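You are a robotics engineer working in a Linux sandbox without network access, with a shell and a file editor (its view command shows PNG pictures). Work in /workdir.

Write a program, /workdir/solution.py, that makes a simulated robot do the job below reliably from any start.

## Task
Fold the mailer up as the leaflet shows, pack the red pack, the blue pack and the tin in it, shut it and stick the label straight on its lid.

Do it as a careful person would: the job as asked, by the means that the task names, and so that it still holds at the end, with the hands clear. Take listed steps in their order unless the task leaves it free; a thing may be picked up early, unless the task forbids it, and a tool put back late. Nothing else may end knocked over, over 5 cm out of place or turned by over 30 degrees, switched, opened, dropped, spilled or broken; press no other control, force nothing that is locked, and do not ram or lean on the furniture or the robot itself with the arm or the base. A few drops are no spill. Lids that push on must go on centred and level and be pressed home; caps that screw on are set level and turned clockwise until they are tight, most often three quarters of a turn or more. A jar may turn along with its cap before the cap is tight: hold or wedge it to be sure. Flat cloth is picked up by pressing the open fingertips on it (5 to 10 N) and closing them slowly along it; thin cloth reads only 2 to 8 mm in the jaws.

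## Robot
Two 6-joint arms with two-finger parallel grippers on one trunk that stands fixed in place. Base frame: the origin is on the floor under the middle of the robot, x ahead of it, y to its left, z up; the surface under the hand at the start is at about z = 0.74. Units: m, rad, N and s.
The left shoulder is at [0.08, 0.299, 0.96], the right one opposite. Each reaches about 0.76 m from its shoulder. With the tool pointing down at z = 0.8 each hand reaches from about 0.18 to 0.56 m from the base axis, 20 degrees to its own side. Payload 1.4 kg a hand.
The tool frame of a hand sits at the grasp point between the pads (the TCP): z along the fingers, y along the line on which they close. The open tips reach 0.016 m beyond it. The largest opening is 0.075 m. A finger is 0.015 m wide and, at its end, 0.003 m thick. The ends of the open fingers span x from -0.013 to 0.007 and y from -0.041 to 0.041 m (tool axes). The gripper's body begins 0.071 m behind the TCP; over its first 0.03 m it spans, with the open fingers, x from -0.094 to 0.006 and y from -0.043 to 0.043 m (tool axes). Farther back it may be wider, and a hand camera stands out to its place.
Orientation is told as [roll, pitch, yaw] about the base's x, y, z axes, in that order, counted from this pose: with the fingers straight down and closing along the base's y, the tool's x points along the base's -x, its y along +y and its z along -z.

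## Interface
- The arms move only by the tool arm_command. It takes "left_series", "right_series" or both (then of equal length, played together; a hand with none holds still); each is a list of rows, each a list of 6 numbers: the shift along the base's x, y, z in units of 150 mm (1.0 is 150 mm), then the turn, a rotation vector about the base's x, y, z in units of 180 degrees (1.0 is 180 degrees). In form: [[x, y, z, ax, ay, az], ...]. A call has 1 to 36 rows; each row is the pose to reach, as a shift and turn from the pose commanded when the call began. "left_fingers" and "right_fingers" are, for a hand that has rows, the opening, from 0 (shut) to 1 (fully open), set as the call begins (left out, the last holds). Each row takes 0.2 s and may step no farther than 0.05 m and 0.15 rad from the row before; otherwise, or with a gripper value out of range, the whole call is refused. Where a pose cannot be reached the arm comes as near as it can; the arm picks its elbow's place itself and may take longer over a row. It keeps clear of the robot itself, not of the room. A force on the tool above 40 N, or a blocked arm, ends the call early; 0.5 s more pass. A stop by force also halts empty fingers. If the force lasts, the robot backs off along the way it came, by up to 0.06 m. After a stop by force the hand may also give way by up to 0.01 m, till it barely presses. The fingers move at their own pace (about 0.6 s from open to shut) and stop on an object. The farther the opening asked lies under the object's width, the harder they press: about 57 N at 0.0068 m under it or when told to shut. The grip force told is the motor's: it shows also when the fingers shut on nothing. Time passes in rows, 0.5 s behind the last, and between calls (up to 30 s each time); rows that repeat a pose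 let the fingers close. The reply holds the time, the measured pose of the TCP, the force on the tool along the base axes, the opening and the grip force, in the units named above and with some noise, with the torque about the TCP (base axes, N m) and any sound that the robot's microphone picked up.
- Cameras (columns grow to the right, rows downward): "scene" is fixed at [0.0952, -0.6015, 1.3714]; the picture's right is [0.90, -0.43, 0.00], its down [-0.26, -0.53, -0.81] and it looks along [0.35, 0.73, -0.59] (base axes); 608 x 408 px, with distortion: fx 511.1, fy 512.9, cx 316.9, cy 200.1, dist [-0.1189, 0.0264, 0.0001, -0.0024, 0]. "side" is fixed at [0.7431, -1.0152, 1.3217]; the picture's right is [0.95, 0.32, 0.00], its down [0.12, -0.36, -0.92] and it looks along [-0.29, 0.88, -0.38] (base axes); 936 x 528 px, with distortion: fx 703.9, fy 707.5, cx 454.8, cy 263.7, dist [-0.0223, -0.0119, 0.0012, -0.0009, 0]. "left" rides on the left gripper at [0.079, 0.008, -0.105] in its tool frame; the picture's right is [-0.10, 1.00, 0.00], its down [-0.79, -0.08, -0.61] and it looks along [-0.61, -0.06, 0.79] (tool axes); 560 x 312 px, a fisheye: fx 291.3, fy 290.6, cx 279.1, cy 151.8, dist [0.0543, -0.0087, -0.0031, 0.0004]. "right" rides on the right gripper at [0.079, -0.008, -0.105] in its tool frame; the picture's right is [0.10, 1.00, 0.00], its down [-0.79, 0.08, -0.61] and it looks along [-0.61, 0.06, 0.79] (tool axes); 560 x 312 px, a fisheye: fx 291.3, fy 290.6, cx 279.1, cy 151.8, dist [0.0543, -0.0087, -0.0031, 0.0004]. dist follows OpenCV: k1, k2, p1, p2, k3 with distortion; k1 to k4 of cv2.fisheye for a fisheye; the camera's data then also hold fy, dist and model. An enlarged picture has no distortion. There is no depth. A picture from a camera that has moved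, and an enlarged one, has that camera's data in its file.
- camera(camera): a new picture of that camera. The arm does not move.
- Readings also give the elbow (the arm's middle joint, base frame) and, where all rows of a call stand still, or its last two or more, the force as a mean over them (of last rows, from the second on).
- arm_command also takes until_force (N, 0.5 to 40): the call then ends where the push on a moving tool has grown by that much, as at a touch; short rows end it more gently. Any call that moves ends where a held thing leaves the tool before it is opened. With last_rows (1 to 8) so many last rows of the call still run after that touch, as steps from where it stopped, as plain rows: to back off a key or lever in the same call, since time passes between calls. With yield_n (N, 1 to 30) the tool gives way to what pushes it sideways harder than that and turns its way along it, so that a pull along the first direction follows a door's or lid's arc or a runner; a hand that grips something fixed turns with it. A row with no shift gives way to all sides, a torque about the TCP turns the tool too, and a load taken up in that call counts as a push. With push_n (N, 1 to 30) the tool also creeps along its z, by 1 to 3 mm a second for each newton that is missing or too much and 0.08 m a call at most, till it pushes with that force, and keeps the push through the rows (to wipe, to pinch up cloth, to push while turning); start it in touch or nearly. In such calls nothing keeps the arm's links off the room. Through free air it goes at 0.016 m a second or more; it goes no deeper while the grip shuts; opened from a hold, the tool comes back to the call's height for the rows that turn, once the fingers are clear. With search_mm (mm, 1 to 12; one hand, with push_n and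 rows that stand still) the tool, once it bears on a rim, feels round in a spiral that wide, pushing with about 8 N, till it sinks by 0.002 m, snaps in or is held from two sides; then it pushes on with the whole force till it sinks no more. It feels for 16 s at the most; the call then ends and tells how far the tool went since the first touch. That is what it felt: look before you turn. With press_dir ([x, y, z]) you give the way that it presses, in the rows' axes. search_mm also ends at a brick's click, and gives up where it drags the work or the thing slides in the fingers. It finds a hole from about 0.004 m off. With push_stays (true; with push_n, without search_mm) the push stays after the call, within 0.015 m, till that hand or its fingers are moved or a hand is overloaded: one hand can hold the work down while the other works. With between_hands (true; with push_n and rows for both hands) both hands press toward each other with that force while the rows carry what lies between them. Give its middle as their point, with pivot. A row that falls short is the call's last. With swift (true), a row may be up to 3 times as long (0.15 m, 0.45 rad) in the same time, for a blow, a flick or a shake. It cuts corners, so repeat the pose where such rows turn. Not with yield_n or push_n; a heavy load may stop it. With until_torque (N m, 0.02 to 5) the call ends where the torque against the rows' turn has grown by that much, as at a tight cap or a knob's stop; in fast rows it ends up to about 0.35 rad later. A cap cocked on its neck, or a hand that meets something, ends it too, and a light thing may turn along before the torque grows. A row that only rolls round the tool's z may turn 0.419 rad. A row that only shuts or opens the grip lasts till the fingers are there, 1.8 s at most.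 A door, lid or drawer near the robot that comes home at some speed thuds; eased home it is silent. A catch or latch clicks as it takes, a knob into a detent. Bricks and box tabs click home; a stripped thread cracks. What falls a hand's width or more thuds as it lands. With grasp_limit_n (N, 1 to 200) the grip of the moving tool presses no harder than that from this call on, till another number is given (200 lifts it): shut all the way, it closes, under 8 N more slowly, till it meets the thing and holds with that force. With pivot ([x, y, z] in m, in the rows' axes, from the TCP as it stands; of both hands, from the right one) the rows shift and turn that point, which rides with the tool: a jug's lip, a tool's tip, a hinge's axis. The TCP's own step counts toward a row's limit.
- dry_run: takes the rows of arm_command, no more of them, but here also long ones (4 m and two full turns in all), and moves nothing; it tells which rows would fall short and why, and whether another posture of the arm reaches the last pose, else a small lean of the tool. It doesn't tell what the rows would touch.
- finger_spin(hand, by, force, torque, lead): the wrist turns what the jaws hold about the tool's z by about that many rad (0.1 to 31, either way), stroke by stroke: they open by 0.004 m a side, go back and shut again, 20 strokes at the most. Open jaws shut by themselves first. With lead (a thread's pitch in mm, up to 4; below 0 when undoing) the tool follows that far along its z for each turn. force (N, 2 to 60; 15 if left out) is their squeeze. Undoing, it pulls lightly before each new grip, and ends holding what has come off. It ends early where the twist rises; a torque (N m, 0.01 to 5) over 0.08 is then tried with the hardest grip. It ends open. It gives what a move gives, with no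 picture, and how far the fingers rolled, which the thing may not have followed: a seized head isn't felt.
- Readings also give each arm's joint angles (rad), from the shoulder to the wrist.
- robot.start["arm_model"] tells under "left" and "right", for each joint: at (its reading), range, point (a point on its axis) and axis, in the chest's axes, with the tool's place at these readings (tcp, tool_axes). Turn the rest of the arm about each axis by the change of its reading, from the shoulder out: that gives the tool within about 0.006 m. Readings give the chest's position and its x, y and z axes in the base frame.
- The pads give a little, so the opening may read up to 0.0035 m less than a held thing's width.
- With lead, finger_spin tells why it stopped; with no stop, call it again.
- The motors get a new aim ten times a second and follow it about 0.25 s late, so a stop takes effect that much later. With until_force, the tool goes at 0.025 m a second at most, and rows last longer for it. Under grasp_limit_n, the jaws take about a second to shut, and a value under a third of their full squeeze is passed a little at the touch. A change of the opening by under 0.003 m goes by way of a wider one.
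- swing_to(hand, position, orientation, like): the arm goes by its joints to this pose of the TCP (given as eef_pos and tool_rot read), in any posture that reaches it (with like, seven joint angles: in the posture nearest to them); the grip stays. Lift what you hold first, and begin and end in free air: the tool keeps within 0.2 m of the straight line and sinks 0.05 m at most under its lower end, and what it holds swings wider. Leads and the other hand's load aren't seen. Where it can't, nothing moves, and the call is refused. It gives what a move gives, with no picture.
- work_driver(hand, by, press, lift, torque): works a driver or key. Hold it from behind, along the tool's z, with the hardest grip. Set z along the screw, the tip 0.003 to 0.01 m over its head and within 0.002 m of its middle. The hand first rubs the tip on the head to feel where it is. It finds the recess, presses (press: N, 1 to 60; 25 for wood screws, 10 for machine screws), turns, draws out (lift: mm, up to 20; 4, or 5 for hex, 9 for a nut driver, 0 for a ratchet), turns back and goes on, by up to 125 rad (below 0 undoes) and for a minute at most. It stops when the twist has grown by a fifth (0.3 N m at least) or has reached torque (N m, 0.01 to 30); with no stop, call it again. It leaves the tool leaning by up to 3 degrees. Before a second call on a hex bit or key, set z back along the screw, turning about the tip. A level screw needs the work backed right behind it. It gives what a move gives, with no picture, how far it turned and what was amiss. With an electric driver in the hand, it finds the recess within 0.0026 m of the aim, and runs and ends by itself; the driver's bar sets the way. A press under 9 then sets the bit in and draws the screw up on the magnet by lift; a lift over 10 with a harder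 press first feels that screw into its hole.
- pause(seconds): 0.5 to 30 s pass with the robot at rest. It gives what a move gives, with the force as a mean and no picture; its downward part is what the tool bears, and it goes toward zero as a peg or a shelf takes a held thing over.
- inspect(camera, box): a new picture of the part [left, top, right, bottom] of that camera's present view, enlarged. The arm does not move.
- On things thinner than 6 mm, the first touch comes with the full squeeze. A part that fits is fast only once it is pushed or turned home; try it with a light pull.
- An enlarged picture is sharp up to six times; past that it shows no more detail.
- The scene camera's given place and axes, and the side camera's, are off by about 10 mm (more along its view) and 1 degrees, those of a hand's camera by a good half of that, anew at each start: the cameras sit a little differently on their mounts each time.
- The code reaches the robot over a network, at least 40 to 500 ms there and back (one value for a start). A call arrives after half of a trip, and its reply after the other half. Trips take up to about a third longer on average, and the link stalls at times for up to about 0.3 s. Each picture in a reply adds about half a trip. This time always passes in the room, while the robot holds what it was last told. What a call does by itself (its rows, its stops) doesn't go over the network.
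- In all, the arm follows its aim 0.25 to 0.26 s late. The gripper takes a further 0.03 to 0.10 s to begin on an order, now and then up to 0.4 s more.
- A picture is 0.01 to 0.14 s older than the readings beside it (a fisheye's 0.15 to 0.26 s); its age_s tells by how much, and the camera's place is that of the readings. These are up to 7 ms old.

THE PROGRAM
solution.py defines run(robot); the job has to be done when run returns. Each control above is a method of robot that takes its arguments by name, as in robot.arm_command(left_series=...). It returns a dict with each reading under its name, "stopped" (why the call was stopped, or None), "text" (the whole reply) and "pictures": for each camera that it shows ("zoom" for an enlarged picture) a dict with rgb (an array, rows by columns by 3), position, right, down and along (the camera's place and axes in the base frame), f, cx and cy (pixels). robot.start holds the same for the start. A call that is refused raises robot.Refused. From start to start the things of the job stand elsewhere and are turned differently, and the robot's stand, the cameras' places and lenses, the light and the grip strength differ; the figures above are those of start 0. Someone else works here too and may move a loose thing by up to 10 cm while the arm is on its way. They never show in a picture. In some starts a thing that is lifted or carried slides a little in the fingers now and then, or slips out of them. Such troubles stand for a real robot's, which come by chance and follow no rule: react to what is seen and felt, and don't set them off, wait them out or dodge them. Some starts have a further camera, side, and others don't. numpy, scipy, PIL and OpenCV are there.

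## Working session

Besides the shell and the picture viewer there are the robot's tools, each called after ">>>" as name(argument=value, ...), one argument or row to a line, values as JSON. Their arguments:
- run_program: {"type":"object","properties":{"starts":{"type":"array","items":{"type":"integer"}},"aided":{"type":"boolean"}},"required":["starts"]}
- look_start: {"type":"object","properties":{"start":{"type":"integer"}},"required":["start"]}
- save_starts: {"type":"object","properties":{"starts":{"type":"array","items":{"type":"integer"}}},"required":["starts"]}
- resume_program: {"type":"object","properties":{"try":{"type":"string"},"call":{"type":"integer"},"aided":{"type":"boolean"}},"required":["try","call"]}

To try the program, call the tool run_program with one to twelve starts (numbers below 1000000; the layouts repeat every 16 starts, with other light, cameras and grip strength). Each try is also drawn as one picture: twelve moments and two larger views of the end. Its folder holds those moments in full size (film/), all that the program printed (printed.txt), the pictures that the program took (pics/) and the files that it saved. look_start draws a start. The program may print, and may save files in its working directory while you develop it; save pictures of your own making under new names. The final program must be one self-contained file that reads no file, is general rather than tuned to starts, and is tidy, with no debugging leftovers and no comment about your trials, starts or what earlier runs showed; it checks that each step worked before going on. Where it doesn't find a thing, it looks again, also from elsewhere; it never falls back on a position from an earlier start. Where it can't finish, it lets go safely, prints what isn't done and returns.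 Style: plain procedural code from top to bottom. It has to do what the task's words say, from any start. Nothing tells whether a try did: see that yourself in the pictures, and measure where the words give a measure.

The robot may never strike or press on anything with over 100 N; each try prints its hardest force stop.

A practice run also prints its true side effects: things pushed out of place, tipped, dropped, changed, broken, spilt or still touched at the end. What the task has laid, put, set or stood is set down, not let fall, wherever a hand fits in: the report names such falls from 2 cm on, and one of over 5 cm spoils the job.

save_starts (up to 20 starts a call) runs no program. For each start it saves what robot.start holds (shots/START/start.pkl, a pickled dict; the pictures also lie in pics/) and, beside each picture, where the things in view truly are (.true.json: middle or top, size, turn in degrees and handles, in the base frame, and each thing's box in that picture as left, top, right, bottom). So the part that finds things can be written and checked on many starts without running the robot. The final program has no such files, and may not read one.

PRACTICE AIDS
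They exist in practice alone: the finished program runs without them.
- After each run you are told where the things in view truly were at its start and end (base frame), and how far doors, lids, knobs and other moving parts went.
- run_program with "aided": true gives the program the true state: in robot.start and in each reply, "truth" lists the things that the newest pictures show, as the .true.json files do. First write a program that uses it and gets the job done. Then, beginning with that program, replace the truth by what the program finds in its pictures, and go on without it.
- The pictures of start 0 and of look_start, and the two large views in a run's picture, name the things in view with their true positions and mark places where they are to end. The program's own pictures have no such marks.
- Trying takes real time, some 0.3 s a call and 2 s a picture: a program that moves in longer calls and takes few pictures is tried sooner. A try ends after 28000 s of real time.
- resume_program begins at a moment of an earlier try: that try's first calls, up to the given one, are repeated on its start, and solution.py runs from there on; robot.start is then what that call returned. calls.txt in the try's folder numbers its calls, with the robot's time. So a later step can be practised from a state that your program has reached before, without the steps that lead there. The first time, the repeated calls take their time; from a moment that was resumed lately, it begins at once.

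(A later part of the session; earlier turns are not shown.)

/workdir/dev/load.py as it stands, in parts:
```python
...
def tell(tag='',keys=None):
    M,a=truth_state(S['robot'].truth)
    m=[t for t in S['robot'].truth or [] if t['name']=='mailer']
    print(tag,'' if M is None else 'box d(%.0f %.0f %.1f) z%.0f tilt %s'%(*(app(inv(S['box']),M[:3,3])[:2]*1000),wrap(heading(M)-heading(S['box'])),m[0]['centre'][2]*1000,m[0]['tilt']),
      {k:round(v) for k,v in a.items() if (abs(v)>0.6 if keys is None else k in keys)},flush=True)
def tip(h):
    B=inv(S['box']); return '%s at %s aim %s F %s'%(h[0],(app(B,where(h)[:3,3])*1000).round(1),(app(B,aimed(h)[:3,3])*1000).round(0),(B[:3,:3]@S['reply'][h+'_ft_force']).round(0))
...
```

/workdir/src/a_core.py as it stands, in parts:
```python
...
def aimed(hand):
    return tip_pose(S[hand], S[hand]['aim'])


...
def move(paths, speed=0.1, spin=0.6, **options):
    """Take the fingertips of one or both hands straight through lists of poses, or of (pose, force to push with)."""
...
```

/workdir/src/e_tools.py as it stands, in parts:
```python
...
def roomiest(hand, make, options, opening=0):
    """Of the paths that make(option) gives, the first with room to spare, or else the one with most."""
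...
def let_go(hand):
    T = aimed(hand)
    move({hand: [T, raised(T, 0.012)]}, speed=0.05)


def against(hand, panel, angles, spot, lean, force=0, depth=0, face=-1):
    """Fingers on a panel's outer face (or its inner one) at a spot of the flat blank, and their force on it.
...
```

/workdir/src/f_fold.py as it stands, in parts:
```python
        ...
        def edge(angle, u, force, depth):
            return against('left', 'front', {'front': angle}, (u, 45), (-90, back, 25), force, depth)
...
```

```bash
cd /workdir && cat src/e_tools.py src/f_fold.py dev/load.py solution.py
```

```text
# ---------------------------------------------------------------- getting about

def at(hand, u, v, w, yaw=0, back=0, out=0):
    """A fingertip pose in the mailer's frame (mm, degrees), mirrored for the right hand.

    With all angles zero the fingers point down and close along v, with the camera toward -u.
    After the yaw the wrist leans toward the lid by 'back' and to the hand's own side by 'out'."""
    s = side_of(hand)
    return S['box'] @ pose(rx(-s * out) @ ry(back) @ rz(s * yaw) @ DOWN, np.array([u, s * v, w]) / 1000)


def way(hand, u, v, w):
    """A vector of the mailer's frame, mirrored for the right hand, in base axes."""
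    return S['box'][:3, :3] @ [u, side_of(hand) * v, w]


def raised(T, height):
    return shift([0, 0, height]) @ T


def tipped(T, degrees):
    """The pose with the wrist leaning toward the camera's side."""
    return T @ pose(ry(-degrees), [0, 0, 0])


def touching(T, *directions):
    """Draw the pose back until the shut fingers' corners, not their middle, reach its place."""
    for d in directions:
        T = shift(-np.abs(d @ T[:3, :2]) @ [0.0055, 0.0025] * np.asarray(d)) @ T
    return T


def carried(panel, angles, pinned):
    """The motion of whatever clings to a panel, from the flat blank to these angles, while another is pinned."""
    frames = panel_frames(S['box'], angles)
    return S['box'] @ inv(frames[pinned]) @ frames[panel] @ inv(S['box'])


def least_clearance(hand, q):
    return np.min(list(clearances(hand, q, S[hand]['opening'], S['angles']).values()), 0)


def joint_track(postures, step):
    lengths = np.r_[0, np.cumsum(np.abs(np.diff(postures, axis=0) * [1.5, 1.5, 1.2, 1, 1, 0.7]).max(1) + 1e-9)]
    marks = lengths[-1] * (1 - np.cos(np.linspace(0.6, np.pi - 0.3, 3 + int(lengths[-1] / step)))) / 2
    marks = (marks - marks[0]) / (marks[-1] - marks[0]) * lengths[-1]
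    return np.array([np.interp(marks, lengths, column) for column in np.transpose(postures)]).T


def go(hand, T, opening=None):
    """Take a hand through free air to a pose, by way of up to two other postures."""
    arm, rng = S[hand], np.random.default_rng(0)
    arm['opening'] = arm['opening'] if opening is None else opening
    goal, room = solve(hand, T)
    if room < -0.08:
        raise Trouble(f'the {hand} hand cannot reach {T[:3, 3].round(3)}')
    ends = np.array([arm['aim'], goal])
    end_gaps, end_places = least_clearance(hand, ends) - 0.002, tip_pose(arm, ends)[:, :3, 3]

    def spare(postures):
        track = joint_track(postures, 0.07)
        away = np.linalg.norm(tip_pose(arm, track)[:, None, :3, 3] - end_places, axis=2)
        return (least_clearance(hand, track) - np.minimum(0.02, (end_gaps + 0.12 * away).min(1))).min()
    routes, best = [ends], (-np.inf, ends)
    for spread in (0.04, 0.08, 0.12, 0.17):
        offsets = spread * np.r_[[[0, 0, 1]], rng.uniform([-1, -0.3, 0.2], [0.4, 1, 1.2], (5, 3))] * [1, side_of(hand), 1]
        stops, room = solve(hand, [[shift(o) @ end for end in (aimed(hand), T)] for o in offsets], ends)
        for pair, fine in zip(stops, room > 0):
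            routes += [[ends[0], *pair[use], ends[1]] for use in ([0], [1], [0, 1]) if fine[use].all()]
    for route in routes:
        best = max(best, (spare(route), route), key=lambda entry: entry[0])
        if best[0] > 0:
            break
    print('   go', hand, len(best[1]), round(best[0] * 1000)) if best[0] < 0 else None  #DEV
    if best[0] < -0.018:
        raise Trouble(f'the {hand} hand has no free way to {T[:3, 3].round(3)}')
    follow({hand: joint_track(best[1], 0.16)[1:]})


def roomiest(hand, make, options, opening=0):
    """Of the paths that make(option) gives, the first with room to spare, or else the one with most."""
    best = (-np.inf, None)
    for option in options:
        path = make(option)
        poses, forces = zip(*map(with_force, path))
        q, room = solve(hand, poses)
        told = q + np.array([joint_load(S[hand], *pair) for pair in zip(q, forces)]) / STIFFNESS
        gaps = clearances(hand, np.r_[q, told], opening, S['angles'])
        spare = min(0.1 * room.min(), gaps['things'].min() - 0.005, gaps['pedestal'].min(), gaps['partner'].min())
        best = max(best, (spare, path), key=lambda entry: entry[0])
        if spare > 0.006:
            break
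    print('   roomiest', STEP[0], round(best[0] * 1000)) if best[0] < 0.006 else None  #DEV
    return best[1]


def hold(hand, poses, force=14, brace=(0, 0), opening=0):
    """Pin the mailer to the table with a hand's fingertips, in one of the poses."""
    T = roomiest(hand, lambda T: [touching(T, -UP)], poses, opening)[0]
    go(hand, raised(T, 0.008), opening)
    settle([hand], 0.002, 1)
    move({hand: [raised(T, -0.001), (T, way(hand, *brace, -0.75 * force))]}, speed=0.03)
    missing = np.clip(force - S['reply'][hand + '_ft_force'][2], -0.3 * force, 0.5 * force)
    move({hand: [(T, S[hand]['push'] - 0.8 * missing * UP)]})
    tell('  hold ' + tip(hand), [])  #DEV


def let_go(hand):
    T = aimed(hand)
    move({hand: [T, raised(T, 0.012)]}, speed=0.05)


def against(hand, panel, angles, spot, lean, force=0, depth=0, face=-1):
    """Fingers on a panel's outer face (or its inner one) at a spot of the flat blank, and their force on it.

    The spot touches them 'depth' mm behind their ends."""
    frame, T = panel_frames(S['box'], {**S['angles'], **angles})[panel], at(hand, 0, 0, 0, *lean)
    T[:3, 3] = app(frame, [spot[0] / 1000, side_of(hand) * spot[1] / 1000, face * HALF])
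    T = touching(T, -face * frame[:3, 2]) @ shift([0, 0, depth / 1000])
    lowest = 2 * T[2, 3] - touching(T, -UP)[2, 3]
    return raised(T, max(0, TABLE - lowest)), -face * force * frame[:3, 2]


def lag(hand):
    """How far the fingertips are from where they are aimed."""
    return where(hand)[:3, 3] - aimed(hand)[:3, 3]


def pry(hand, panel, poses, inward, push, bends, pinned='floor'):
    """Lift a panel that lies flat through a list of bends, by the friction of a finger's side on its edge."""
    def make(T):
        motions = [carried(panel, bend, pinned) for bend in bends]
        return [(T, push - UP)] + [(M @ T, M[:3, :3] @ (push + 0.5 * UP)) for M in motions]
    path = roomiest(hand, make, [touching(T, inward, -UP) for T in poses])
    on_top = shift(0.012 * inward + 2 * HALF * UP) @ path[0][0]
    go(hand, raised(on_top, 0.007), 0)
    move({hand: [raised(on_top, -0.002)]}, speed=0.02)
    error = np.clip(where(hand)[2, 3] - on_top[2, 3], -0.002, 0.003)
    path = [(raised(T, error), force) for T, force in path]
    T = path[0][0]
    outside = shift(-0.007 * inward + 0.0005 * UP) @ T
    move({hand: [raised(on_top, 0.006), raised(outside, 0.008), outside]}, speed=0.04)
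    move({hand: [(T, 2.5 * inward), (T, 3 * inward - 5 * UP), (T, push - 5 * UP), path[0]]}, speed=0.02)
    tell('  engaged %.1f ' % (error * 1000) + tip(hand) + tip(other(hand)))  #DEV
    for i, step in enumerate(path[1:]):
        if lag(hand) @ unit(S[hand]['push']) > 0.018:
            break
        move({hand: [step]}, speed=0.07 if i else 0.02, spin=0.35)
        tell('  lifted ' + tip(hand))  #DEV
    move({hand: [shift(-0.016 * unit(S[hand]['push'])) @ aimed(hand)]})
# ---------------------------------------------------------------- folding the tray

def lift_tuck(crease, pinned, angles):
    """With a finger under the tuck flap, swing all that lies beyond a crease through a list of angles."""
    def make(back):
        path = []
        for angle, v, force in angles:
            M = carried('tuck', {crease: angle}, pinned)
            T = against('left', 'floor', {}, (240, v), (0, back * (1 - angle / 130), 45))[0]
            path.append((pose(T[:3, :3], app(M, T[:3, 3] - 0.008 * UP * (angle > 0))), force * M[:3, 2]))
        return path
    return roomiest('left', make, (-20, -30, -40, -50))


def break_front():
    """The front wall is too short a lever for its stiff crease, so it is held and the rest of the blank is lifted."""
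    step('break front')  #DEV
    hold('right', [at('right', -70, 0, 1.5, -90, back, 30) for back in (-10, 0)], 20, (2, 1))
    pry('left', 'wing L', [tipped(at('left', 209.5, 103.5, -1.5, -70), lean) for lean in (20, 30, 40, 50)],
        way('left', -0.94, -0.34, 0), way('left', -7.5, -3, 0),
        [dict(front=a, back=b, lid=c) for a, b, c in ((1, 2, 1), (3, 11, 10), (3, 25, 15))], 'front')
    S['angles']['back'] = 6
    path = lift_tuck('front', 'front', [(0, 110, 0), (0, 62, 0)] + [(a, 62, 1) for a in (10, 25, 40, 58)]
                     + [(25, 62, 0), (3, 62, 0)])
    go('left', path[0][0])
    tell('  released')  #DEV
    for p in path[1:]:
        move({'left': [p]}, speed=0.15)
        tell('  lift ' + tip('left'))  #DEV
    let_go('right')
    S['angles']['front'] = 22


def raise_back():
    step('back fold')  #DEV
    hold('right', [at('right', -15, 30, 1.5, 0, back, 20) for back in (-25, -15)], 16)
    path = lift_tuck('back', 'floor', [(a, 62, 0.7) for a in (15, 35, 60, 85)] + [(35, 62, 0), (35, 125, 0)])
    for p in path:
        move({'left': [p]}, speed=0.15)
        tell('  lift ' + tip('left'))  #DEV
    S['angles']['back'] = 45


def raise_front():
    step('front fold')  #DEV
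    hold('right', [at('right', 35, 40, 1.5, 0, back, 30) for back in (-15, -25)], 14)

    def make(back):
        def edge(angle, u, force, depth):
            return against('left', 'front', {'front': angle}, (u, 45), (-90, back, 25), force, depth)
        return ([edge(18, -126, 0, 12), edge(18, -114, 0, 12)] + [edge(a, -112, 2.3, 12) for a in (30, 50, 70)]
                + [edge(a, -102, 2.3, 0) for a in (90, 115, 142)] + [edge(a, -106, 0, 0) for a in (115, 90, 65)])
    path = roomiest('left', make, (-25, -15, -5, 3))
    go('left', path[0][0])
    move({'left': path[1:-3]}, wait=15)
    tell('  folded ' + tip('left'))  #DEV
    move({'left': path[-3:]})
    S['angles']['front'] = 87


def slide(hand, goal):
    step('slide')  #DEV
    hold(hand, [at(hand, 0, 0, 1.5, 0, back) for back in (-20, -30)], 14, opening=0.075)
    motion = goal @ inv(S['box'])
    grip, T = inv(where(hand)) @ S['box'], motion @ aimed(hand)
    drag = S[hand]['push'] + 6 * unit(T[:3, 3] - aimed(hand)[:3, 3])
    move({hand: [(aimed(hand), drag), (T, drag)]}, speed=0.06, spin=0.4)
    for _ in range(3):
        tell('  slid ' + tip(hand))  #DEV
        if np.linalg.norm(lag(hand)) < 0.008:
            break
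        move({hand: [(T, S[hand]['push'] - lag(hand) * [200, 200, 0])]})
    S['box'] = where(hand) @ grip
    move({hand: [(where(hand), -3 * UP)]})
    let_go(hand)
import glob,pickle,time,json,os,sys
for _f in sorted(glob.glob('/workdir/src/[a-z]_*.py')): exec(compile(open(_f).read(),_f,'exec'))
np.set_printoptions(precision=2,suppress=True,linewidth=170)
def save(f,a): cv2.imwrite(f,np.ascontiguousarray(a[...,::-1]) if a.ndim==3 else a)
def tile(ims,n):
    h=max(i.shape[0] for i in ims);w=max(i.shape[1] for i in ims)
    W=np.zeros((h*((len(ims)+n-1)//n),w*n,3),np.uint8)
    for k,i in enumerate(ims): W[k//n*h:k//n*h+i.shape[0],k%n*w:k%n*w+i.shape[1]]=i if i.ndim==3 else i[...,None]
    return W
NAMES={'front':'front wall','back':'back wall','lid':'lid','tuck':'tuck flap'}
for _n,_s in(('L','left'),('R','right')):
    for _k,_l in(('front ear','front ear'),('back ear','back ear'),('outer','outer wall'),('top','wall top'),('inner','inner wall'),('wing','lid wing')): NAMES[_k+' '+_n]=_s+' '+_l
def truth_state(tr):
    T={t['name']:t for t in tr or []}; m=T.get('mailer')
    ang={k:T['mailer '+v]['now'] for k,v in NAMES.items() if 'mailer '+v in T}
    if m is None: return None,ang
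    a=m['yaw']+90
    if 'outer L' in ang and 'outer R' in ang:
        d=np.subtract(T['mailer left outer wall']['pivot'],T['mailer right outer wall']['pivot']); a+=np.clip(wrap(np.degrees(np.arctan2(-d[0],d[1]))-a),-.4,.4)
    return lying(m['centre'][0],m['centre'][1],a),ang
def shot(i):
    T={}
    for f in glob.glob(f'/workdir/shots/{i}/pics/*.true.json'): T.update({t['name']:t for t in json.load(open(f))['things']})
    return pickle.load(open(f'/workdir/shots/{i}/start.pkl','rb')),T
def draw(p,box,ang,C=None,col=(0,255,0),img=None):
    im=p['rgb'].copy() if img is None else img; F=panel_frames(box,ang)
    for i,n in enumerate(PANELS):
        uv=project(p,app(F[n],RIM[RIM_PANEL==i]),C); uv=np.int32(uv[in_view(p,uv,0)]+.5); im[uv[:,1],uv[:,0]]=col
    return im
class Counter:
    def __init__(s,robot,n=0,start=None): s.r=robot;s.n=n;s.start=start or robot.start;s.Refused=robot.Refused;s.truth=robot.start.get('truth')
    def __getattr__(s,k):
        def f(**kw):
            s.n+=1; r=getattr(s.r,k)(**kw); s.truth=r.get('truth') or s.truth
            ex={a:b for a,b in r.items() if not a.startswith(('left_','right_','chest','left joints','right joints')) and a not in('text','time','truth','pictures','taken') and b}
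            if ex and k!='inspect': print('   [call %d]'%s.n,ex)
            return r
        return f
LOG=[];T0=time.time()
def mark(name):
    d={k:v for k,v in S.items() if k!='robot'}; pickle.dump((d,S['robot'].n,S['robot'].start),open(f'state_{name}.pkl','wb'))
    print(f"MARK {name} call {S['robot'].n} t={S['reply']['time']} real={time.time()-T0:.0f}",flush=True)
class Fake:
    start={};Refused=Exception
def restore(robot,run,name):
    d,n,start=pickle.load(open(glob.glob(f'/workdir/runs/{run}*/state_{name}.pkl')[0],'rb')); S.clear();S.update(d); S['robot']=Counter(robot or Fake,n,start)
    for h in HANDS: S[h].setdefault('push',np.zeros(3));S[h].setdefault('load',np.zeros((0,4)))
    S.setdefault('things',{});S.setdefault('sounds',[])
def tell(tag='',keys=None):
    M,a=truth_state(S['robot'].truth)
    m=[t for t in S['robot'].truth or [] if t['name']=='mailer']
    print(tag,'' if M is None else 'box d(%.0f %.0f %.1f) z%.0f tilt %s'%(*(app(inv(S['box']),M[:3,3])[:2]*1000),wrap(heading(M)-heading(S['box'])),m[0]['centre'][2]*1000,m[0]['tilt']),
      {k:round(v) for k,v in a.items() if (abs(v)>0.6 if keys is None else k in keys)},flush=True)
def tip(h):
    B=inv(S['box']); return '%s at %s aim %s F %s'%(h[0],(app(B,where(h)[:3,3])*1000).round(1),(app(B,aimed(h)[:3,3])*1000).round(0),(B[:3,:3]@S['reply'][h+'_ft_force']).round(0))
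FILM=[]
def snap(at=(0,0,30),rad=0.13,cam='scene',tag=''):
    p=dict(S['robot'].start['pictures'][cam]);p['pose']=camera_pose(p);P=app(S['box'],np.array(at)/1000)
    c=project(p,P); s=rad*p['f']/app(inv(p['pose']),P)[2]; H,W=p['rgb'].shape[:2]
    im=S['robot'].inspect(camera=cam,box=[int(max(0,c[0]-s)),int(max(0,c[1]-s)),int(min(W,c[0]+s)),int(min(H,c[1]+s))])['pictures']['zoom']['rgb']
    film(im,tag)
def film(im,tag=''):
    im=cv2.resize(im,(600,int(600*im.shape[0]/im.shape[1])),interpolation=cv2.INTER_AREA); cv2.putText(im,f'{len(FILM)} {tag}',(4,18),0,0.6,(255,0,0),2); FILM.append(im)
    k=(len(FILM)-1)//12; save(f'/workdir/tmp/film{k}.jpg',tile(FILM[12*k:],3))
def true_box():
    """dev: follow the box by truth, keeping the calibration's gauge"""
    M,a=truth_state(S['robot'].truth)
    if M is None: print('no truth');return
    if 'gauge' not in S: S['gauge']=S['box']@inv(M)
    S['box']=S['gauge']@M
import threading
def watchdog(seconds):
    def bark(): print('WATCHDOG',flush=True); os._exit(3)
    t=threading.Timer(seconds,bark); t.daemon=True; t.start()
watchdog(globals().get('LIMIT',600))
def true_things(tr):
    for t in tr or []:
        if t['name'] in('red pack','blue pack','tin'): S['things'][t['name']]=(pose(rz(t['yaw']),t['centre']),np.array(t['size'])/2)
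        if t['name']=='label' and 'feeder' not in S['things']: S['things']['feeder']=(pose(rz(wrap(t['yaw']+90,180)),t['centre'])@shift([.03,0,-.0375]),np.array([.072,.06,.039]))
def true_angles():
    S['angles'].update(truth_state(S['robot'].truth)[1])

WORST={};STEP=['']
def monitor():
    """dev: record the least clearances of all tracks"""
    plain=send
    def f(tracks,*a,**k):
        for h,t in tracks.items():
            t=np.array(t);c=clearances(h,t,S[h]['opening'],S['angles']);r=S[h]['range']
            c['room']=np.minimum(t-r[:,0],r[:,1]-t).min(1)*.0573
            for n in('things','pedestal','partner','room'):
                key=(STEP[0],n);WORST[key]=min(WORST.get(key,99),c[n].min()*1000)
        return plain(tracks,*a,**k)
    globals()['send']=f
def step(name): STEP[0]=name
def worst():
    lim=dict(things=10,pedestal=3,partner=3,room=2)
    print('  tight:',' '.join(f'{k[0]}/{k[1]}={v:.0f}' for k,v in WORST.items() if v<lim[k[1]]));WORST.clear()
class Ideal:
    Refused=Exception;truth=None;n=0
    def __init__(s,start): s.start=start;s.t=0
    def arm_command(s,**k):
        s.t+=.8+.2*len(k.get('left_series',k.get('right_series')));s.n+=1
        r=dict(s.start,stopped=None,time=round(s.t,1))
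        for h in HANDS:
            T=chain(S[h],S[h]['aim'])[0];r[h+'_eef_pos']=T[:3,3];r[h+'_tool_rot']=Rotation.from_matrix(T[:3,:3]@DOWN).as_euler('xyz')
            r[h+'_joint angles']=np.insert(S[h]['aim'],2,0);r[h+'_ft_force']=-S[h]['push'];r[h+'_width']=S[h]['opening']
        return r
    def pause(s,seconds): s.t+=seconds;return S['reply']
def offline(box,layout=None):
    st,T=shot(layout or 0);begin(Ideal(st));S['box']=lying(*box) if box else truth_state(T.values())[0]
    for h in HANDS: S[h]['aim']=parked(h);S[h]['sent']=chain(S[h],S[h]['aim'])[0]
    if layout is not None: true_things(T.values())
    g=globals();g['tell']=g['snap']=g['mark']=g['observe']=lambda *a,**k:None
BOXES=[(.35,.0,0),(.36,.12,-12),(.36,-.1,12),(.43,.1,10),(.43,-.08,-12),(.352,.043,16),(.38,0,-15)]
def observe(*a,**k):
    look('scene');true_box();true_angles();tell('observe')
def dev(robot,run,name):
    restore(robot,run,name);monitor()
def quiet(): print(' '*1500+'.')
exec(open('/workdir/dev/load.py').read())
def run(robot):
    dev(robot,'007_start12','cal');true_things(shot(12)[1].values());S['angles']={}
    try:
        observe();break_front();raise_back();mark('back');let_go('right');observe()
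        slide('right',lying(.41,.06,12));observe();mark('slid')
        raise_front();observe();snap();mark('front')
    except Trouble as e: print('TROUBLE',e);snap()
    worst();quiet()
```

View /workdir/start0/pics/000_scene.png

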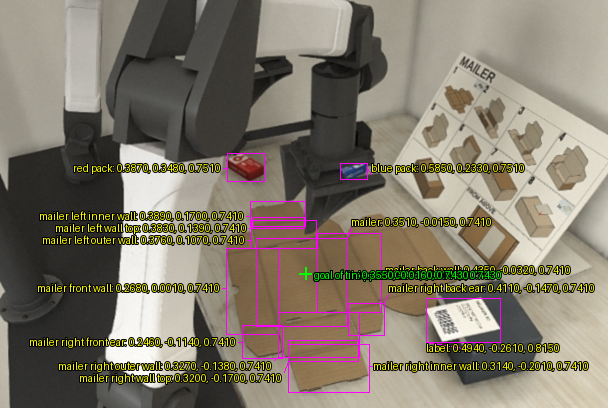

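View /workdir/tmp/plans.jpg

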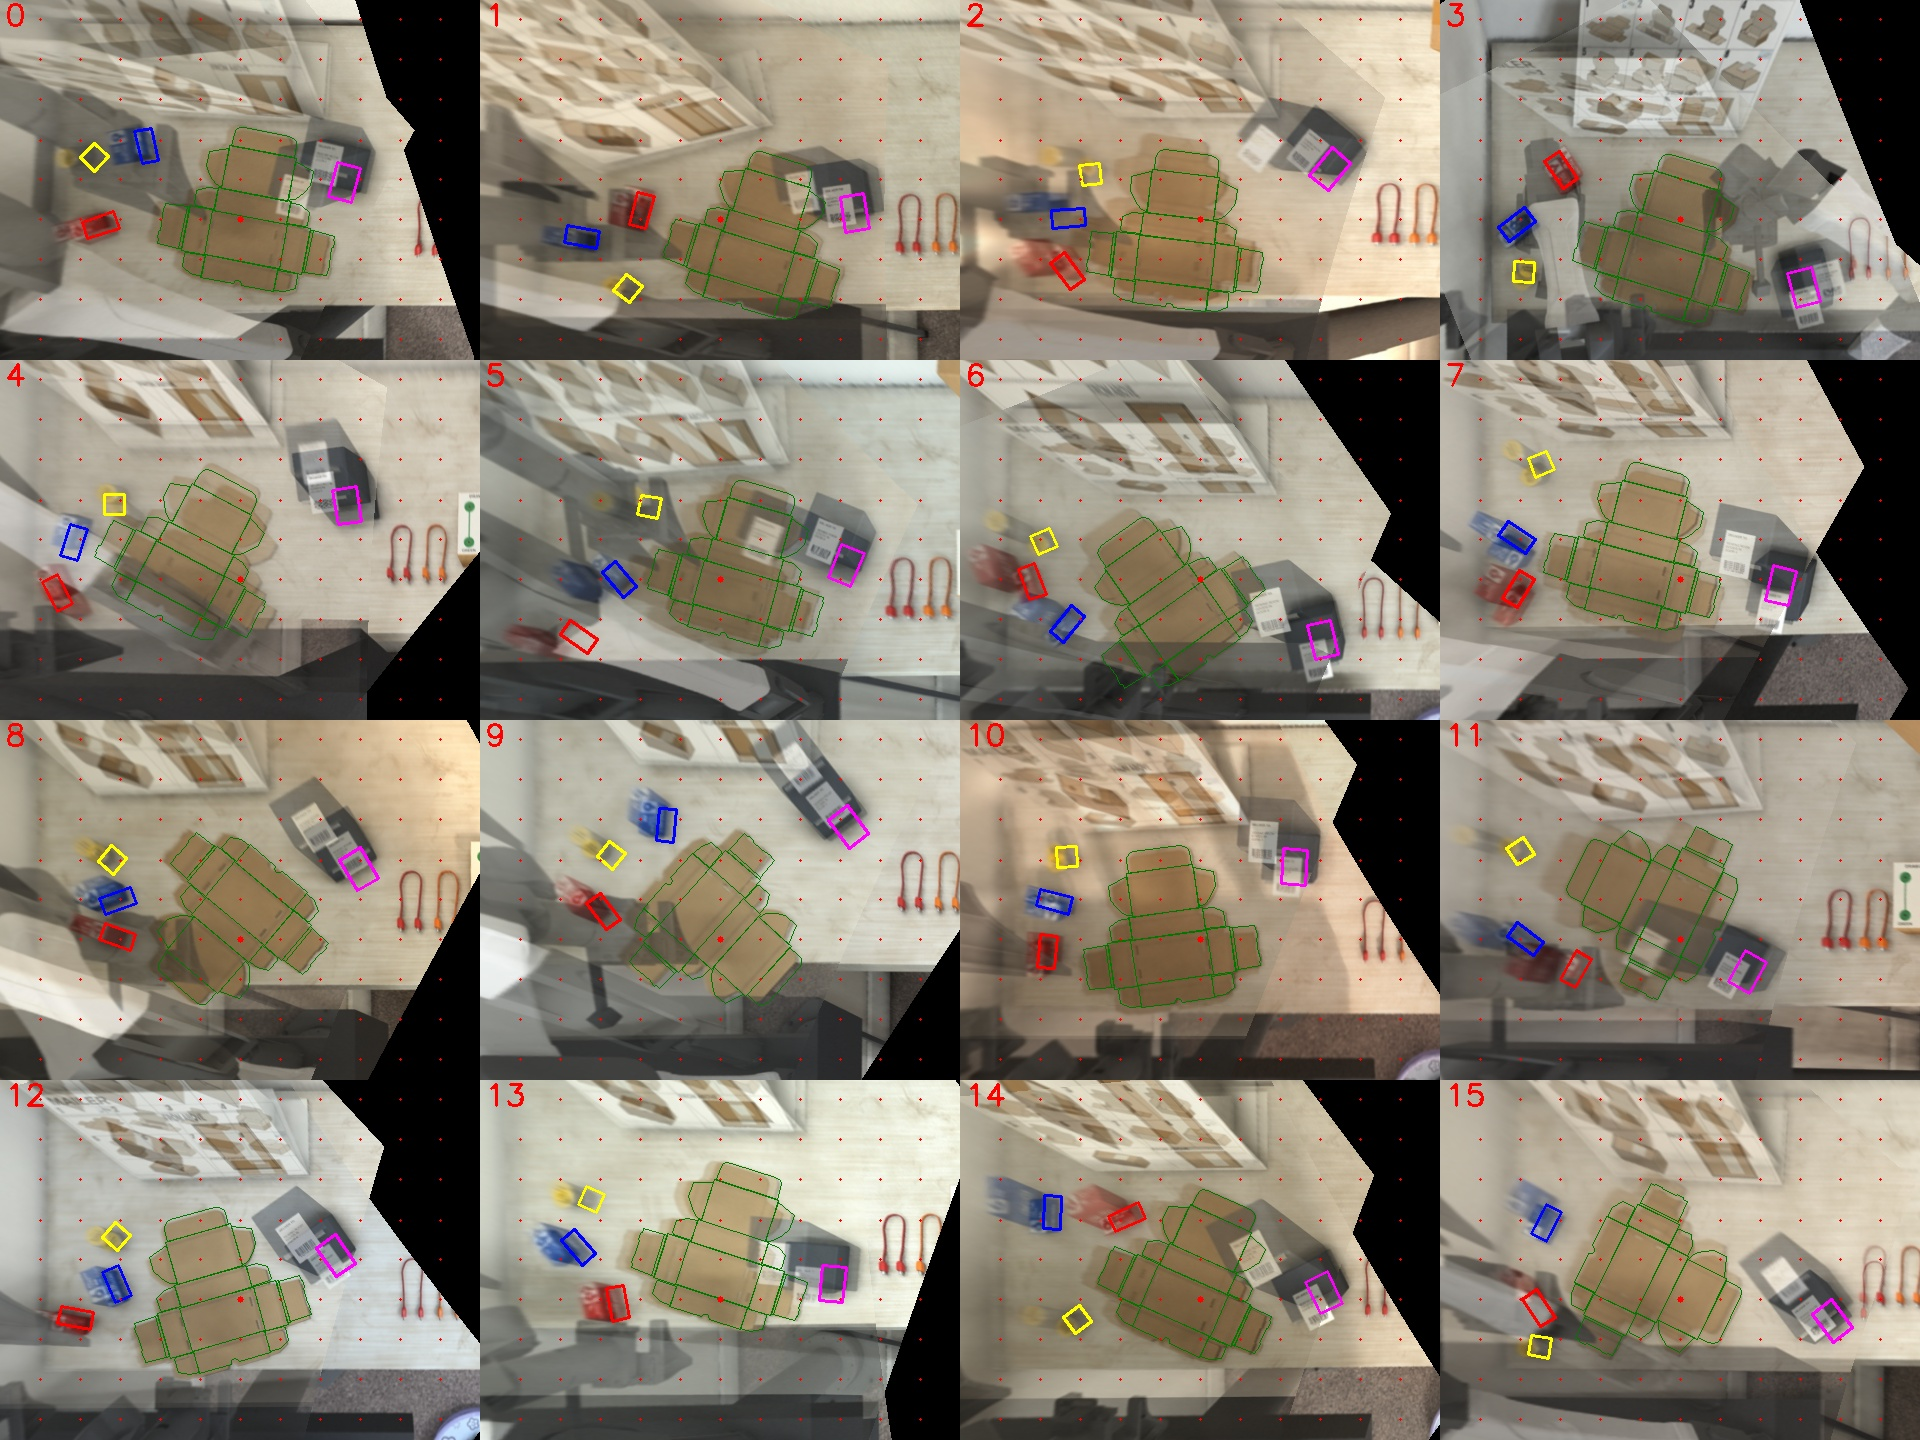

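```bash
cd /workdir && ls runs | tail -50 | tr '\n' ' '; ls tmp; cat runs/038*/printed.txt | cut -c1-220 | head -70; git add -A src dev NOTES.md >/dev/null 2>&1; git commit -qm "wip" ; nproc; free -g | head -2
```

```text
002_start0 003_start0 004_start12 005_start12 006_start12 007_start10 007_start12 008_start12 009_start12 010_start12 011_start12 012_start12 013_start12 014_start12 015_start12 016_start12 017_start12 018_start12 019_start12 020_start12 021_start12 022_start12 023_start12 024_start12 025_start12 026_start12 027_start12 028_start12 029_start12 030_start12 031_start12 032_start12 033_start12 034_start12 035_start12 036_start12 037_start12 038_start12 D12.pkl
a.jpg
a.png
b.png
dry.pkl
dry.py
film0.jpg
geo.py
k.py
k2.py
o1.py
ortho.png
ortho.py
plans.jpg
plans.py
s.py
scenes0.png
scenes1.png
stiff.pkl
t.py
v.py
observe box d(-2 3 0.6) z741 tilt 0 {}
  hold r at [-71.3  -3.3   4.7] aim [-70.  -0.   5.] F [-3. -1. 20.] box d(-2 3 0.7) z741 tilt 0 {}
  engaged 0.3 l at [211.  101.9   1.3] aim [212. 104.   1.] F [6. 6. 4.]r at [-71.3  -3.3   4.7] aim [-70.  -0.   5.] F [-4. -0. 19.] box d(-2 3 0.7) z742 tilt 0 {}
  lifted l at [211.5 101.8   6.1] aim [212. 104.  13.] F [ 9.  4. -0.] box d(-2 3 0.7) z742 tilt 0 {'back': 1, 'lid': 1}
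  lifted l at [201.5 101.6  56.4] aim [201. 104.  60.] F [8. 4. 2.] box d(-2 3 0.4) z743 tilt 1 {'front': 1, 'back': 11, 'lid': 11, 'wing L': 1}
  lifted l at [169.8 101.8  88.9] aim [178. 104. 100.] F [7. 2. 2.] box d(-2 3 0.7) z741 tilt 0 {'back': 8, 'lid': 44, 'wing L': 9}
  released box d(-2 3 0.7) z742 tilt 0 {'back': -1, 'lid': 13}
  lift l at [240.1  65.3   1.8] aim [240.  62.   2.] F [-2.  3.  3.] box d(-2 3 0.7) z742 tilt 0 {'back': -1, 'lid': 13}
  lift l at [232.7  65.7  38.3] aim [237.  62.  45.] F [-1.  1. -2.] box d(-1 3 0.2) z745 tilt 4 {'front': 4, 'back': 2, 'lid': 18}
  lift l at [211.7  64.7 109.2] aim [215.  62. 119.] F [-1.  2. -2.] box d(-1 1 -0.6) z753 tilt 12 {'front': 12, 'back': 6, 'lid': 24, 'outer L': 2, 'outer R': 1}
  lift l at [172.9  68.1 174.5] aim [175.  62. 185.] F [ 0.  1. -2.] box d(-3 1 -1.2) z764 tilt 23 {'front': 23, 'back': 8, 'lid': 27, 'outer L': 2, 'outer R': 2}
  lift l at [107.5  67.9 242.5] aim [107.  62. 248.] F [ 2.  2. -0.] box d(-13 0 -1.2) z779 tilt 41 {'front': 40, 'back': 8, 'lid': 28, 'outer L': 2, 'outer R': 2}
  lift l at [218.8  67.1 119.9] aim [215.  62. 119.] F [-3.  2.  0.] box d(-0 -0 -1.8) z755 tilt 14 {'front': 14, 'back': 2, 'lid': 22, 'tuck': 1, 'outer L': 2, 'outer R': 2}
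  lift l at [241.4  64.6   8.6] aim [240.  62.   9.] F [-2.  1.  2.] box d(2 -1 -1.5) z749 tilt 7 {'front': 7, 'lid': 18, 'tuck': 1, 'outer L': 2, 'outer R': 2}
  hold r at [-14.5 -30.    4.4] aim [-15. -30.   4.] F [-1. -0. 15.] box d(2 0 -1.4) z741 tilt 0 {}
  lift l at [234.6  64.3  35.9] aim [236.  62.  41.] F [-1.  0. -2.] box d(2 0 -1.4) z741 tilt 0 {'front': 12, 'back': 2, 'lid': 19, 'tuck': 1, 'outer R': 1}
  lift l at [209.1  67.8  92.5] aim [211.  62. 100.] F [ 2. -0. -2.] box d(2 0 -1.4) z741 tilt 0 {'front': 12, 'back': 11, 'lid': 33, 'tuck': 1, 'outer R': 1}
  lift l at [157.8  69.4 148.9] aim [154.  62. 155.] F [ 4.  2. -2.] box d(2 0 -1.4) z741 tilt 0 {'front': 12, 'back': 31, 'lid': 40, 'tuck': 1, 'outer R': 1}
  lift l at [ 85.9  67.7 177.2] aim [ 80.  62. 182.] F [3. 1. 0.] box d(3 0 -2.4) z741 tilt 0 {'front': 12, 'back': 56, 'lid': 41, 'tuck': 1, 'outer R': 1}
  lift l at [210.8  67.1  96.9] aim [211.  62. 100.] F [-2.  1. -0.] box d(3 0 -2.4) z741 tilt 0 {'front': 12, 'back': 23, 'lid': 19, 'tuck': 1, 'outer R': 1}
  lift l at [211.3 125.9  98.9] aim [211. 125. 100.] F [ 3. -0. -0.] box d(3 0 -2.4) z741 tilt 0 {'front': 12, 'back': 23, 'tuck': 1, 'outer R': 1}
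MARK back call 82 t=153.7 real=65
observe box d(-2 3 0.6) z741 tilt 0 {'front': 12, 'back': 23, 'tuck': 1, 'outer R': 1}
  hold r at [0.4 0.  4. ] aim [-0. -0.  3.] F [-0. -1. 14.] box d(-2 3 0.9) z741 tilt 0 {}
  slid r at [44.4  3.1  3.4] aim [54. 10.  3.] F [-6. -2. 11.] box d(33 9 0.9) z741 tilt 0 {'front': 13, 'back': 20, 'lid': 17}
  slid r at [58.3  5.8  3.7] aim [54. 10.  3.] F [-6. -3.  9.] box d(44 12 0.6) z741 tilt 0 {'front': 13, 'back': 20, 'lid': 17}
observe box d(-2 4 0.6) z741 tilt 0 {'front': 13, 'back': 20, 'lid': 17}
MARK slid call 92 t=168.2 real=81
  hold r at [ 34.5 -39.6   4. ] aim [ 35. -40.   4.] F [ 0. -0. 15.] box d(-2 4 0.7) z741 tilt 0 {}
  folded l at [-61.5  77.6   9.1] aim [-23.  45.  31.] F [-7.  4.  3.] box d(36 7 -17.3) z741 tilt 0 {'front': 16, 'back': 20, 'lid': 17}
observe box d(-3 3 0.6) z741 tilt 0 {'front': 16, 'back': 20, 'lid': 17}
MARK front call 101 t=187.8 real=103
  tight: 
                                                                                                                                                                                                                            
2
               total        used        free      shared  buff/cache   available
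Mem:               3           0           3           0           0           3bash: git: command not found
```

```bash
cd /workdir && mkdir -p bak && cp -r src bak/src_0045 && python3 - <<'E'
import json,glob
for f in glob.glob('shots/12/pics/*scene*.true.json'):
    for t in json.load(open(f))['things'][:16]:
        if t['name'] in('mailer','mailer lid','mailer back wall','mailer left inner wall','label','tin'): print(t)
E
cat tmp/dry.py tmp/k.py dev/opt.py
```

```text
{'name': 'mailer', 'centre': [0.352, 0.043, 0.741], 'size': [0.191, 0.113, 0.003], 'yaw': -74.0, 'tilt': 0, 'foot_top_z': [0.74, 0.743], 'box': [258, 145, 334, 224]}
{'name': 'tin', 'centre': [0.558, 0.309, 0.75], 'size': [0.05, 0.05, 0.021], 'yaw': 139.0, 'tilt': 0, 'foot_top_z': [0.74, 0.761], 'box': [419, 138, 440, 159]}
{'name': 'label', 'centre': [0.511, -0.24, 0.815], 'size': [0.06, 0.088, 0.0], 'yaw': -55.0, 'tilt': 0, 'foot_top_z': [0.814, 0.816], 'box': [247, 293, 297, 325]}
{'name': 'mailer left inner wall', 'centre': [0.3, 0.225, 0.741], 'handles': [[0.294, 0.245, 0.741]], 'moves': 'turns', 'axis': [0.96, 0.28, 0.0], 'pivot': [0.308, 0.198, 0.741], 'now': 0.0, 'shut_open': [90.0, 0.0], 'box': [301, 111, 347, 138]}
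exec(open('/workdir/solution.py').read())
def dev(robot,a,b):
    restore(None,a,b);S['robot']=Ideal(S['robot'].start);monitor()
look=true_box=tell=snap=mark=observe=film=lambda *a,**k:None
run(None);print('sim time',round(S['robot'].t))
exec(open('/workdir/dev/load.py').read())
monitor()
for b in BOXES:
    offline(b)
    try: raise_front();raise_back()
    except Trouble as e: print(e)
    print(b,S['robot'].t,round(time.time()-T0,1),end='');worst()
LIMIT=500
exec(open('/workdir/dev/load.py').read())
class R0: start=shot(12)[0]
begin(R0)
BOXES=[(.35,.0,0),(.36,.12,-12),(.36,-.1,12),(.43,.1,10),(.43,-.08,-12),(.38,.05,15),(.38,0,-15)]
def optimise(states,holder,grid,hand='left',skip=()):
    """states: list of (angles,(u,v,w),push dir). Returns best orientation chain."""
    G=np.array([(y,a,b) for y in grid[0] for a in grid[1] for b in grid[2]]);costs=[];infos=[]
    for ang,p,d in states:
        S['box']=lying(*BOXES[0]);T=np.array([touching(at(hand,*p,*g),way(hand,*d)) for g in G]);L=inv(S['box'])@T
        loc=np.concatenate([FINGER,FINGER*[1,-1,1,1],PALM]);c=(loc[:,:3]-TIP)@np.swapaxes(T[:,:3,:3],1,2)+T[:,None,:3,3]
        F=panel_frames(S['box'],ang);dist=np.maximum(.016-loc[:,2],0)
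        g=np.min([panel_gaps((c,loc[:,3]),n,F[n]) for n in PANELS]+[c[...,2]-loc[:,3]-TABLE-.025*(dist>.1)],0)
        m=(g/np.minimum(.016,.17*dist))[:,dist>.01].min(1)
        ok=np.nonzero(m>min(.3,m.max()-.3))[0];room=np.full(len(G),-1.);oth=room.copy();rs=[];os_=[]
        for b in BOXES:
            S['box']=lying(*b);S[other(hand)]['opening']=0;S[other(hand)]['aim']=solve(other(hand),at(other(hand),*holder))[0]
            q,r=solve(hand,S['box']@L[ok]);rs.append(r);cl=clearances(hand,q,0,ang);bl=arm_balls(hand,q,0);F=panel_frames(S['box'],ang)
            wr=np.min([panel_gaps((bl[0][:,-17:-10],bl[1][-17:-10]),n,F[n]).min(1) for n in PANELS],0)
            os_.append(np.min([cl['pedestal']+.008,cl['partner']+.008,wr],0))
        room[ok]=np.min(rs,0);oth[ok]=np.min(os_,0)
        costs.append(20*np.maximum(1-m,0)**2+20*np.maximum(1-room/.15,0)**2*.3+10*np.maximum(1-oth/.016,0)**2);infos.append(np.c_[m,room,oth*1000])
    Rm=L[:,:3,:3].reshape(-1,9);D=np.arccos(np.clip((Rm@Rm.T-1)/2,-1,1))**2*3
    tot=costs[0];back=[]
    for c in costs[1:]: A=tot[:,None]+D;back.append(A.argmin(0));tot=A.min(0)+c
    k=[tot.argmin()]
    for b in back[::-1]: k.insert(0,b[k[0]])
    for i,j in enumerate(k): print(np.round(states[i][1]),G[j],infos[i][j])
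def survey(hand,p,ang,op=0,holder=None):
    out=[]
    for b in BOXES:
        S['box']=lying(*b);o=other(hand);S[o]['opening']=0;S[o]['aim']=solve(o,at(o,*holder))[0] if holder else parked(o)
        q,r=solve(hand,at(hand,*p));cl=clearances(hand,q,op,ang);bl=arm_balls(hand,q,op);F=panel_frames(S['box'],ang)
        g={n:panel_gaps(bl,n,F[n]).min() for n in PANELS if n!='floor'}
        out.append([r,min(g.values())*1000,cl['pedestal']*1000,cl['partner']*1000])
    return np.min(out,0)
```

```bash
cd /workdir && python3 - <<'E'
s=open('src/f_fold.py').read()
s=s.replace("[(a, 62, 1) for a in (10, 25, 40, 58)]\n                     + [(25, 62, 0), (3, 62, 0)])","[(a, 62, 1) for a in (10, 35, 58, 78)]\n                     + [(55, 62, 0), (30, 62, 0), (3, 62, 0)])")
s=s.replace("""    for p in path[1:]:
        move({'left': [p]}, speed=0.15)
        tell('  lift ' + tip('left'))  #DEV
    let_go('right')""","""    move({'left': path[1:3]}, speed=0.08)
    move({'left': path[3:-3]}, speed=0.15, wait=10)
    tell('  lift ' + tip('left'))  #DEV
    move({'left': path[-3:]}, speed=0.18)
    tell('  lift ' + tip('left'))  #DEV
    let_go('right')""")
s=s.replace("""    for p in path:
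        move({'left': [p]}, speed=0.15)
        tell('  lift ' + tip('left'))  #DEV
    S['angles']['back'] = 45""","""    move({'left': path}, speed=0.15)
    tell('  lift ' + tip('left'))  #DEV
    S['angles']['back'] = 45""")
a=s.index("        return ([edge(18, -126");b=s.index("    S['angles']['front'] = 87")
s=s[:a]+"""        start = S['angles']['front']
        return ([edge(start, -128, 0, 14), edge(start, -114, 0, 14, 2)]
                + [edge(a, -114, 4, 14, r) for a, r in ((start + 10, 3), (50, 2), (70, 0))]
                + [edge(a, -104, 4, 0) for a in (90, 115, 142)] + [edge(a, -106, 0, 0) for a in (115, 90, 65)])
    path = roomiest('left', make, (-25, -15, -5, 3))
    go('left', path[0][0])
    for p in path[1:-3]:
        move({'left': [p]}, speed=0.05)
        tell('  lift ' + tip('left'))  #DEV
    for _ in range(3):
        move({'left': [(aimed('left'), S['left']['push'] - 200 * lag('left'))]})
        tell('  folded ' + tip('left'))  #DEV
    move({'left': path[-3:]})
"""+s[b:]
s=s.replace("""        def edge(angle, u, force, depth):
            return against('left', 'front', {'front': angle}, (u, 45), (-90, back, 25), force, depth)
""","""        def edge(angle, u, force, depth, radial=0):
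            T, push = against('left', 'front', {'front': angle}, (u, 40), (-90, back, 25), force, depth)
            return T, push + radial * way('left', np.cos(np.radians(angle)), 0, -np.sin(np.radians(angle)))
        print('back', back)
""")
open('src/f_fold.py','w').write(s)
E
sed -i 's/;quiet()//' solution.py; python3 tmp/dry.py
```

```text
back -25
   go left 4 -1
  tight: 
sim time 87
```

>>> resume_program(
  try="007_start12",
  call=52,
  aided=true,
)

```text
start 12: the program ran to its end; ended at 195 s after 50 calls; force stops 0; side effects: mailer is still touched; picture: runs/039_start12/film.png
truly, at the start (base frame, m): mailer middle [0.352, 0.043, 0.741], turned -74.0 degrees; red pack middle [0.355, 0.411, 0.751], turned -101.0 degrees; mailer inside top [0.356, 0.044, 0.743], turned -74.0 degrees; blue pack middle [0.44, 0.308, 0.751], turned 23.0 degrees; tin middle [0.558, 0.309, 0.75], turned 139.0 degrees; label middle [0.511, -0.24, 0.815], turned -55.0 degrees; mailer right front ear middle [0.304, -0.093, 0.741], turned to -0.0 degrees (shut 90.0, open 0.0); mailer front wall middle [0.27, 0.02, 0.741], turned to 0.0 degrees (shut 90.0, open 0.0); mailer right outer wall middle [0.387, -0.077, 0.741], turned to -0.0 degrees (shut 90.0, open 0.0); mailer right wall top middle [0.396, -0.108, 0.741], turned to 0.0 degrees (shut 90.0, open 0.0); mailer right inner wall middle [0.404, -0.139, 0.741], turned to 0.0 degrees (shut 90.0, open 0.0); mailer left inner wall middle [0.3, 0.225, 0.741], turned to 0.0 degrees (shut 90.0, open 0.0); mailer left wall top middle [0.309, 0.194, 0.741], turned to 0.0 degrees (shut 90.0, open 0.0); mailer left front ear middle [0.239, 0.133, 0.741], turned to -0.0 degrees (shut 90.0, open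 0.0); mailer left outer wall middle [0.318, 0.163, 0.741], turned to -0.0 degrees (shut 90.0, open 0.0); mailer right back ear middle [0.465, -0.046, 0.741], turned to 0.0 degrees (shut 90.0, open 0.0)
truly, at the end (base frame, m): mailer middle [0.424, 0.068, 0.741], turned -92.0 degrees; red pack middle [0.355, 0.411, 0.751], turned -101.0 degrees; mailer inside top [0.428, 0.068, 0.743], turned -92.0 degrees; blue pack middle [0.446, 0.364, 0.751], turned 26.0 degrees; tin middle [0.558, 0.309, 0.75], turned 139.0 degrees; label middle [0.511, -0.24, 0.815], turned -55.0 degrees; mailer front wall middle [0.35, 0.071, 0.764], turned to 51.9 degrees (shut 90.0, open 0.0); mailer back wall middle [0.51, 0.065, 0.741], turned to 0.0 degrees (shut 90.0, open 0.0); mailer right outer wall middle [0.42, -0.057, 0.741], turned to 0.0 degrees (shut 90.0, open 0.0); mailer right back ear middle [0.504, -0.052, 0.742], turned to 0.3 degrees (shut 90.0, open 0.0); mailer right wall top middle [0.419, -0.089, 0.742], turned to -0.0 degrees (shut 90.0, open 0.0); mailer left front ear middle [0.355, 0.188, 0.763], turned to 0.0 degrees (shut 90.0, open 0.0); mailer right front ear middle [0.347, -0.046, 0.763], turned to 0.1 degrees (shut 90.0, open 0.0); mailer lid middle [0.592, 0.062, 0.756], turned to 14.9 degrees (shut 90.0, open 0.0); mailer right inner wall middle [0.418, -0.121, 0.742], turned to -0.0 degrees (shut 90.0, open 0.0); mailer right lid wing middle [0.589, -0.043, 0.756], turned to 0.0 degrees (shut 90.0, open 0.0)
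truly, parts that move: mailer right front ear turns from 90 (shut) to 0 (open) degrees: -0 at the start, -0 to 0.1 on the way, 0.1 at the end; mailer front wall turns from 90 (shut) to 0 (open) degrees: 0 at the start, 0 to 108.2 on the way, 51.9 at the end; mailer right outer wall turns from 90 (shut) to 0 (open) degrees: -0 at the start, -0 to 2.2 on the way, 0 at the end; mailer right wall top turns from 90 (shut) to 0 (open) degrees: 0 at the start, 0 to 0 on the way, -0 at the end; mailer right inner wall turns from 90 (shut) to 0 (open) degrees: 0 at the start, 0 to 0 on the way, -0 at the end; mailer left inner wall turns from 90 (shut) to 0 (open) degrees: 0 at the start, 0 to 0 on the way, 0 at the end; mailer left wall top turns from 90 (shut) to 0 (open) degrees: 0 at the start, 0 to 0 on the way, -0 at the end; mailer left front ear turns from 90 (shut) to 0 (open) degrees: -0 at the start, -0 to -0 on the way, 0 at the end
  62. 289.] F [3. 1. 1.] box d(-25 -1 -2.4) z791 tilt 60 {'front': 60, 'back': 9, 'lid': 30, 'tuck': 1, 'outer L': 2, 'outer R': 2}
  lift l at [238.8  64.8   8.5] aim [240.  62.   9.] F [-2.  0.  1.] box d(1 -2 -2.4) z758 tilt 17 {'front': 17, 'lid': 17, 'tuck': 1, 'outer L': 2, 'outer R': 2}
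  hold r at [-14.5 -30.    4.4] aim [-15. -30.   4.] F [-2. -1. 16.] box d(4 -1 -2.4) z741 tilt 0 {}
  lift l at [209.9 128.1  93.8] aim [211. 125. 100.] F [ 0. -1. -1.] box d(4 -1 -2.7) z741 tilt 0 {'front': 23}
MARK back call 74 t=149.6 real=71
observe box d(-2 3 0.6) z742 tilt 0 {'front': 23}
  hold r at [-0.8  2.3  4. ] aim [-0. -0.  3.] F [ 0.  1. 13.] box d(-2 3 0.6) z741 tilt 0 {}
  slid r at [43.   6.3  3.3] aim [52. 12.  3.] F [-5. -1. 11.] box d(30 10 0.6) z741 tilt 0 {'front': 24}
  slid r at [55.4  6.6  3.8] aim [52. 12.  3.] F [-5. -2.  8.] box d(40 10 0.6) z741 tilt 0 {'front': 24}
observe box d(-2 4 0.6) z742 tilt 0 {'front': 24}
MARK slid call 84 t=164.4 real=91
  hold r at [ 34.6 -39.7   4.2] aim [ 35. -40.   4.] F [ 1. -2. 15.] box d(-2 4 1.0) z741 tilt 0 {}
back -25
back -15
   go left 3 0
  lift l at [-111.4   36.8    3.1] aim [-107.   34.    6.] F [-4.  3.  4.] box d(-2 4 0.6) z741 tilt 0 {'front': 20, 'lid': 15}
  lift l at [-105.9   36.7   14.6] aim [-104.   34.   15.] F [-6.  1.  1.] box d(-2 4 0.6) z741 tilt 0 {'front': 32, 'lid': 15}
  lift l at [-92.6  36.8  29.9] aim [-94.  34.  28.] F [-5.  1. -1.] box d(-2 4 0.6) z741 tilt 0 {'front': 52, 'lid': 15}
  lift l at [-76.7  44.6  36.9] aim [-77.  34.  40.] F [-3.  1. -4.] box d(6 6 -3.0) z742 tilt 1 {'front': 61, 'back': 1, 'lid': 15}
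  lift l at [-60.4  54.3  42.4] aim [-60.  40.  48.] F [-3.  1. -3.] box d(15 9 -7.9) z744 tilt 2 {'front': 64, 'back': 2, 'lid': 15}
  lift l at [-46.3  56.   41.2] aim [-40.  40.  45.] F [-5.  2.  5.] box d(19 10 -10.2) z741 tilt 0 {'front': 75, 'lid': 15}
  lift l at [-32.7  50.5  26.1] aim [-22.  40.  33.] F [-4.  2.  3.] box d(19 10 -10.2) z741 tilt 0 {'front': 90, 'lid': 15}
  folded l at [-31.3  51.3  26.4] aim [-22.  40.  33.] F [-6.  5.  0.] box d(20 10 -10.9) z742 tilt 0 {'front': 91, 'lid': 15}
  folded l at [-25.   45.2  31.3] aim [-22.  40.  33.] F [-6.  5. -1.] box d(25 10 -13.4) z741 tilt 0 {'front': 93, 'lid': 15}
  folded l at [-13.3  32.6  40.1] aim [-21.  40.  33.] F [-2.  1. -0.] box d(26 10 -13.8) z741 tilt 0 {'front': 108, 'lid': 15}
observe box d(-3 3 0.6) z741 tilt 0 {'front': 52, 'lid': 15}
MARK front call 102 t=193.9 real=126
  tight:
```

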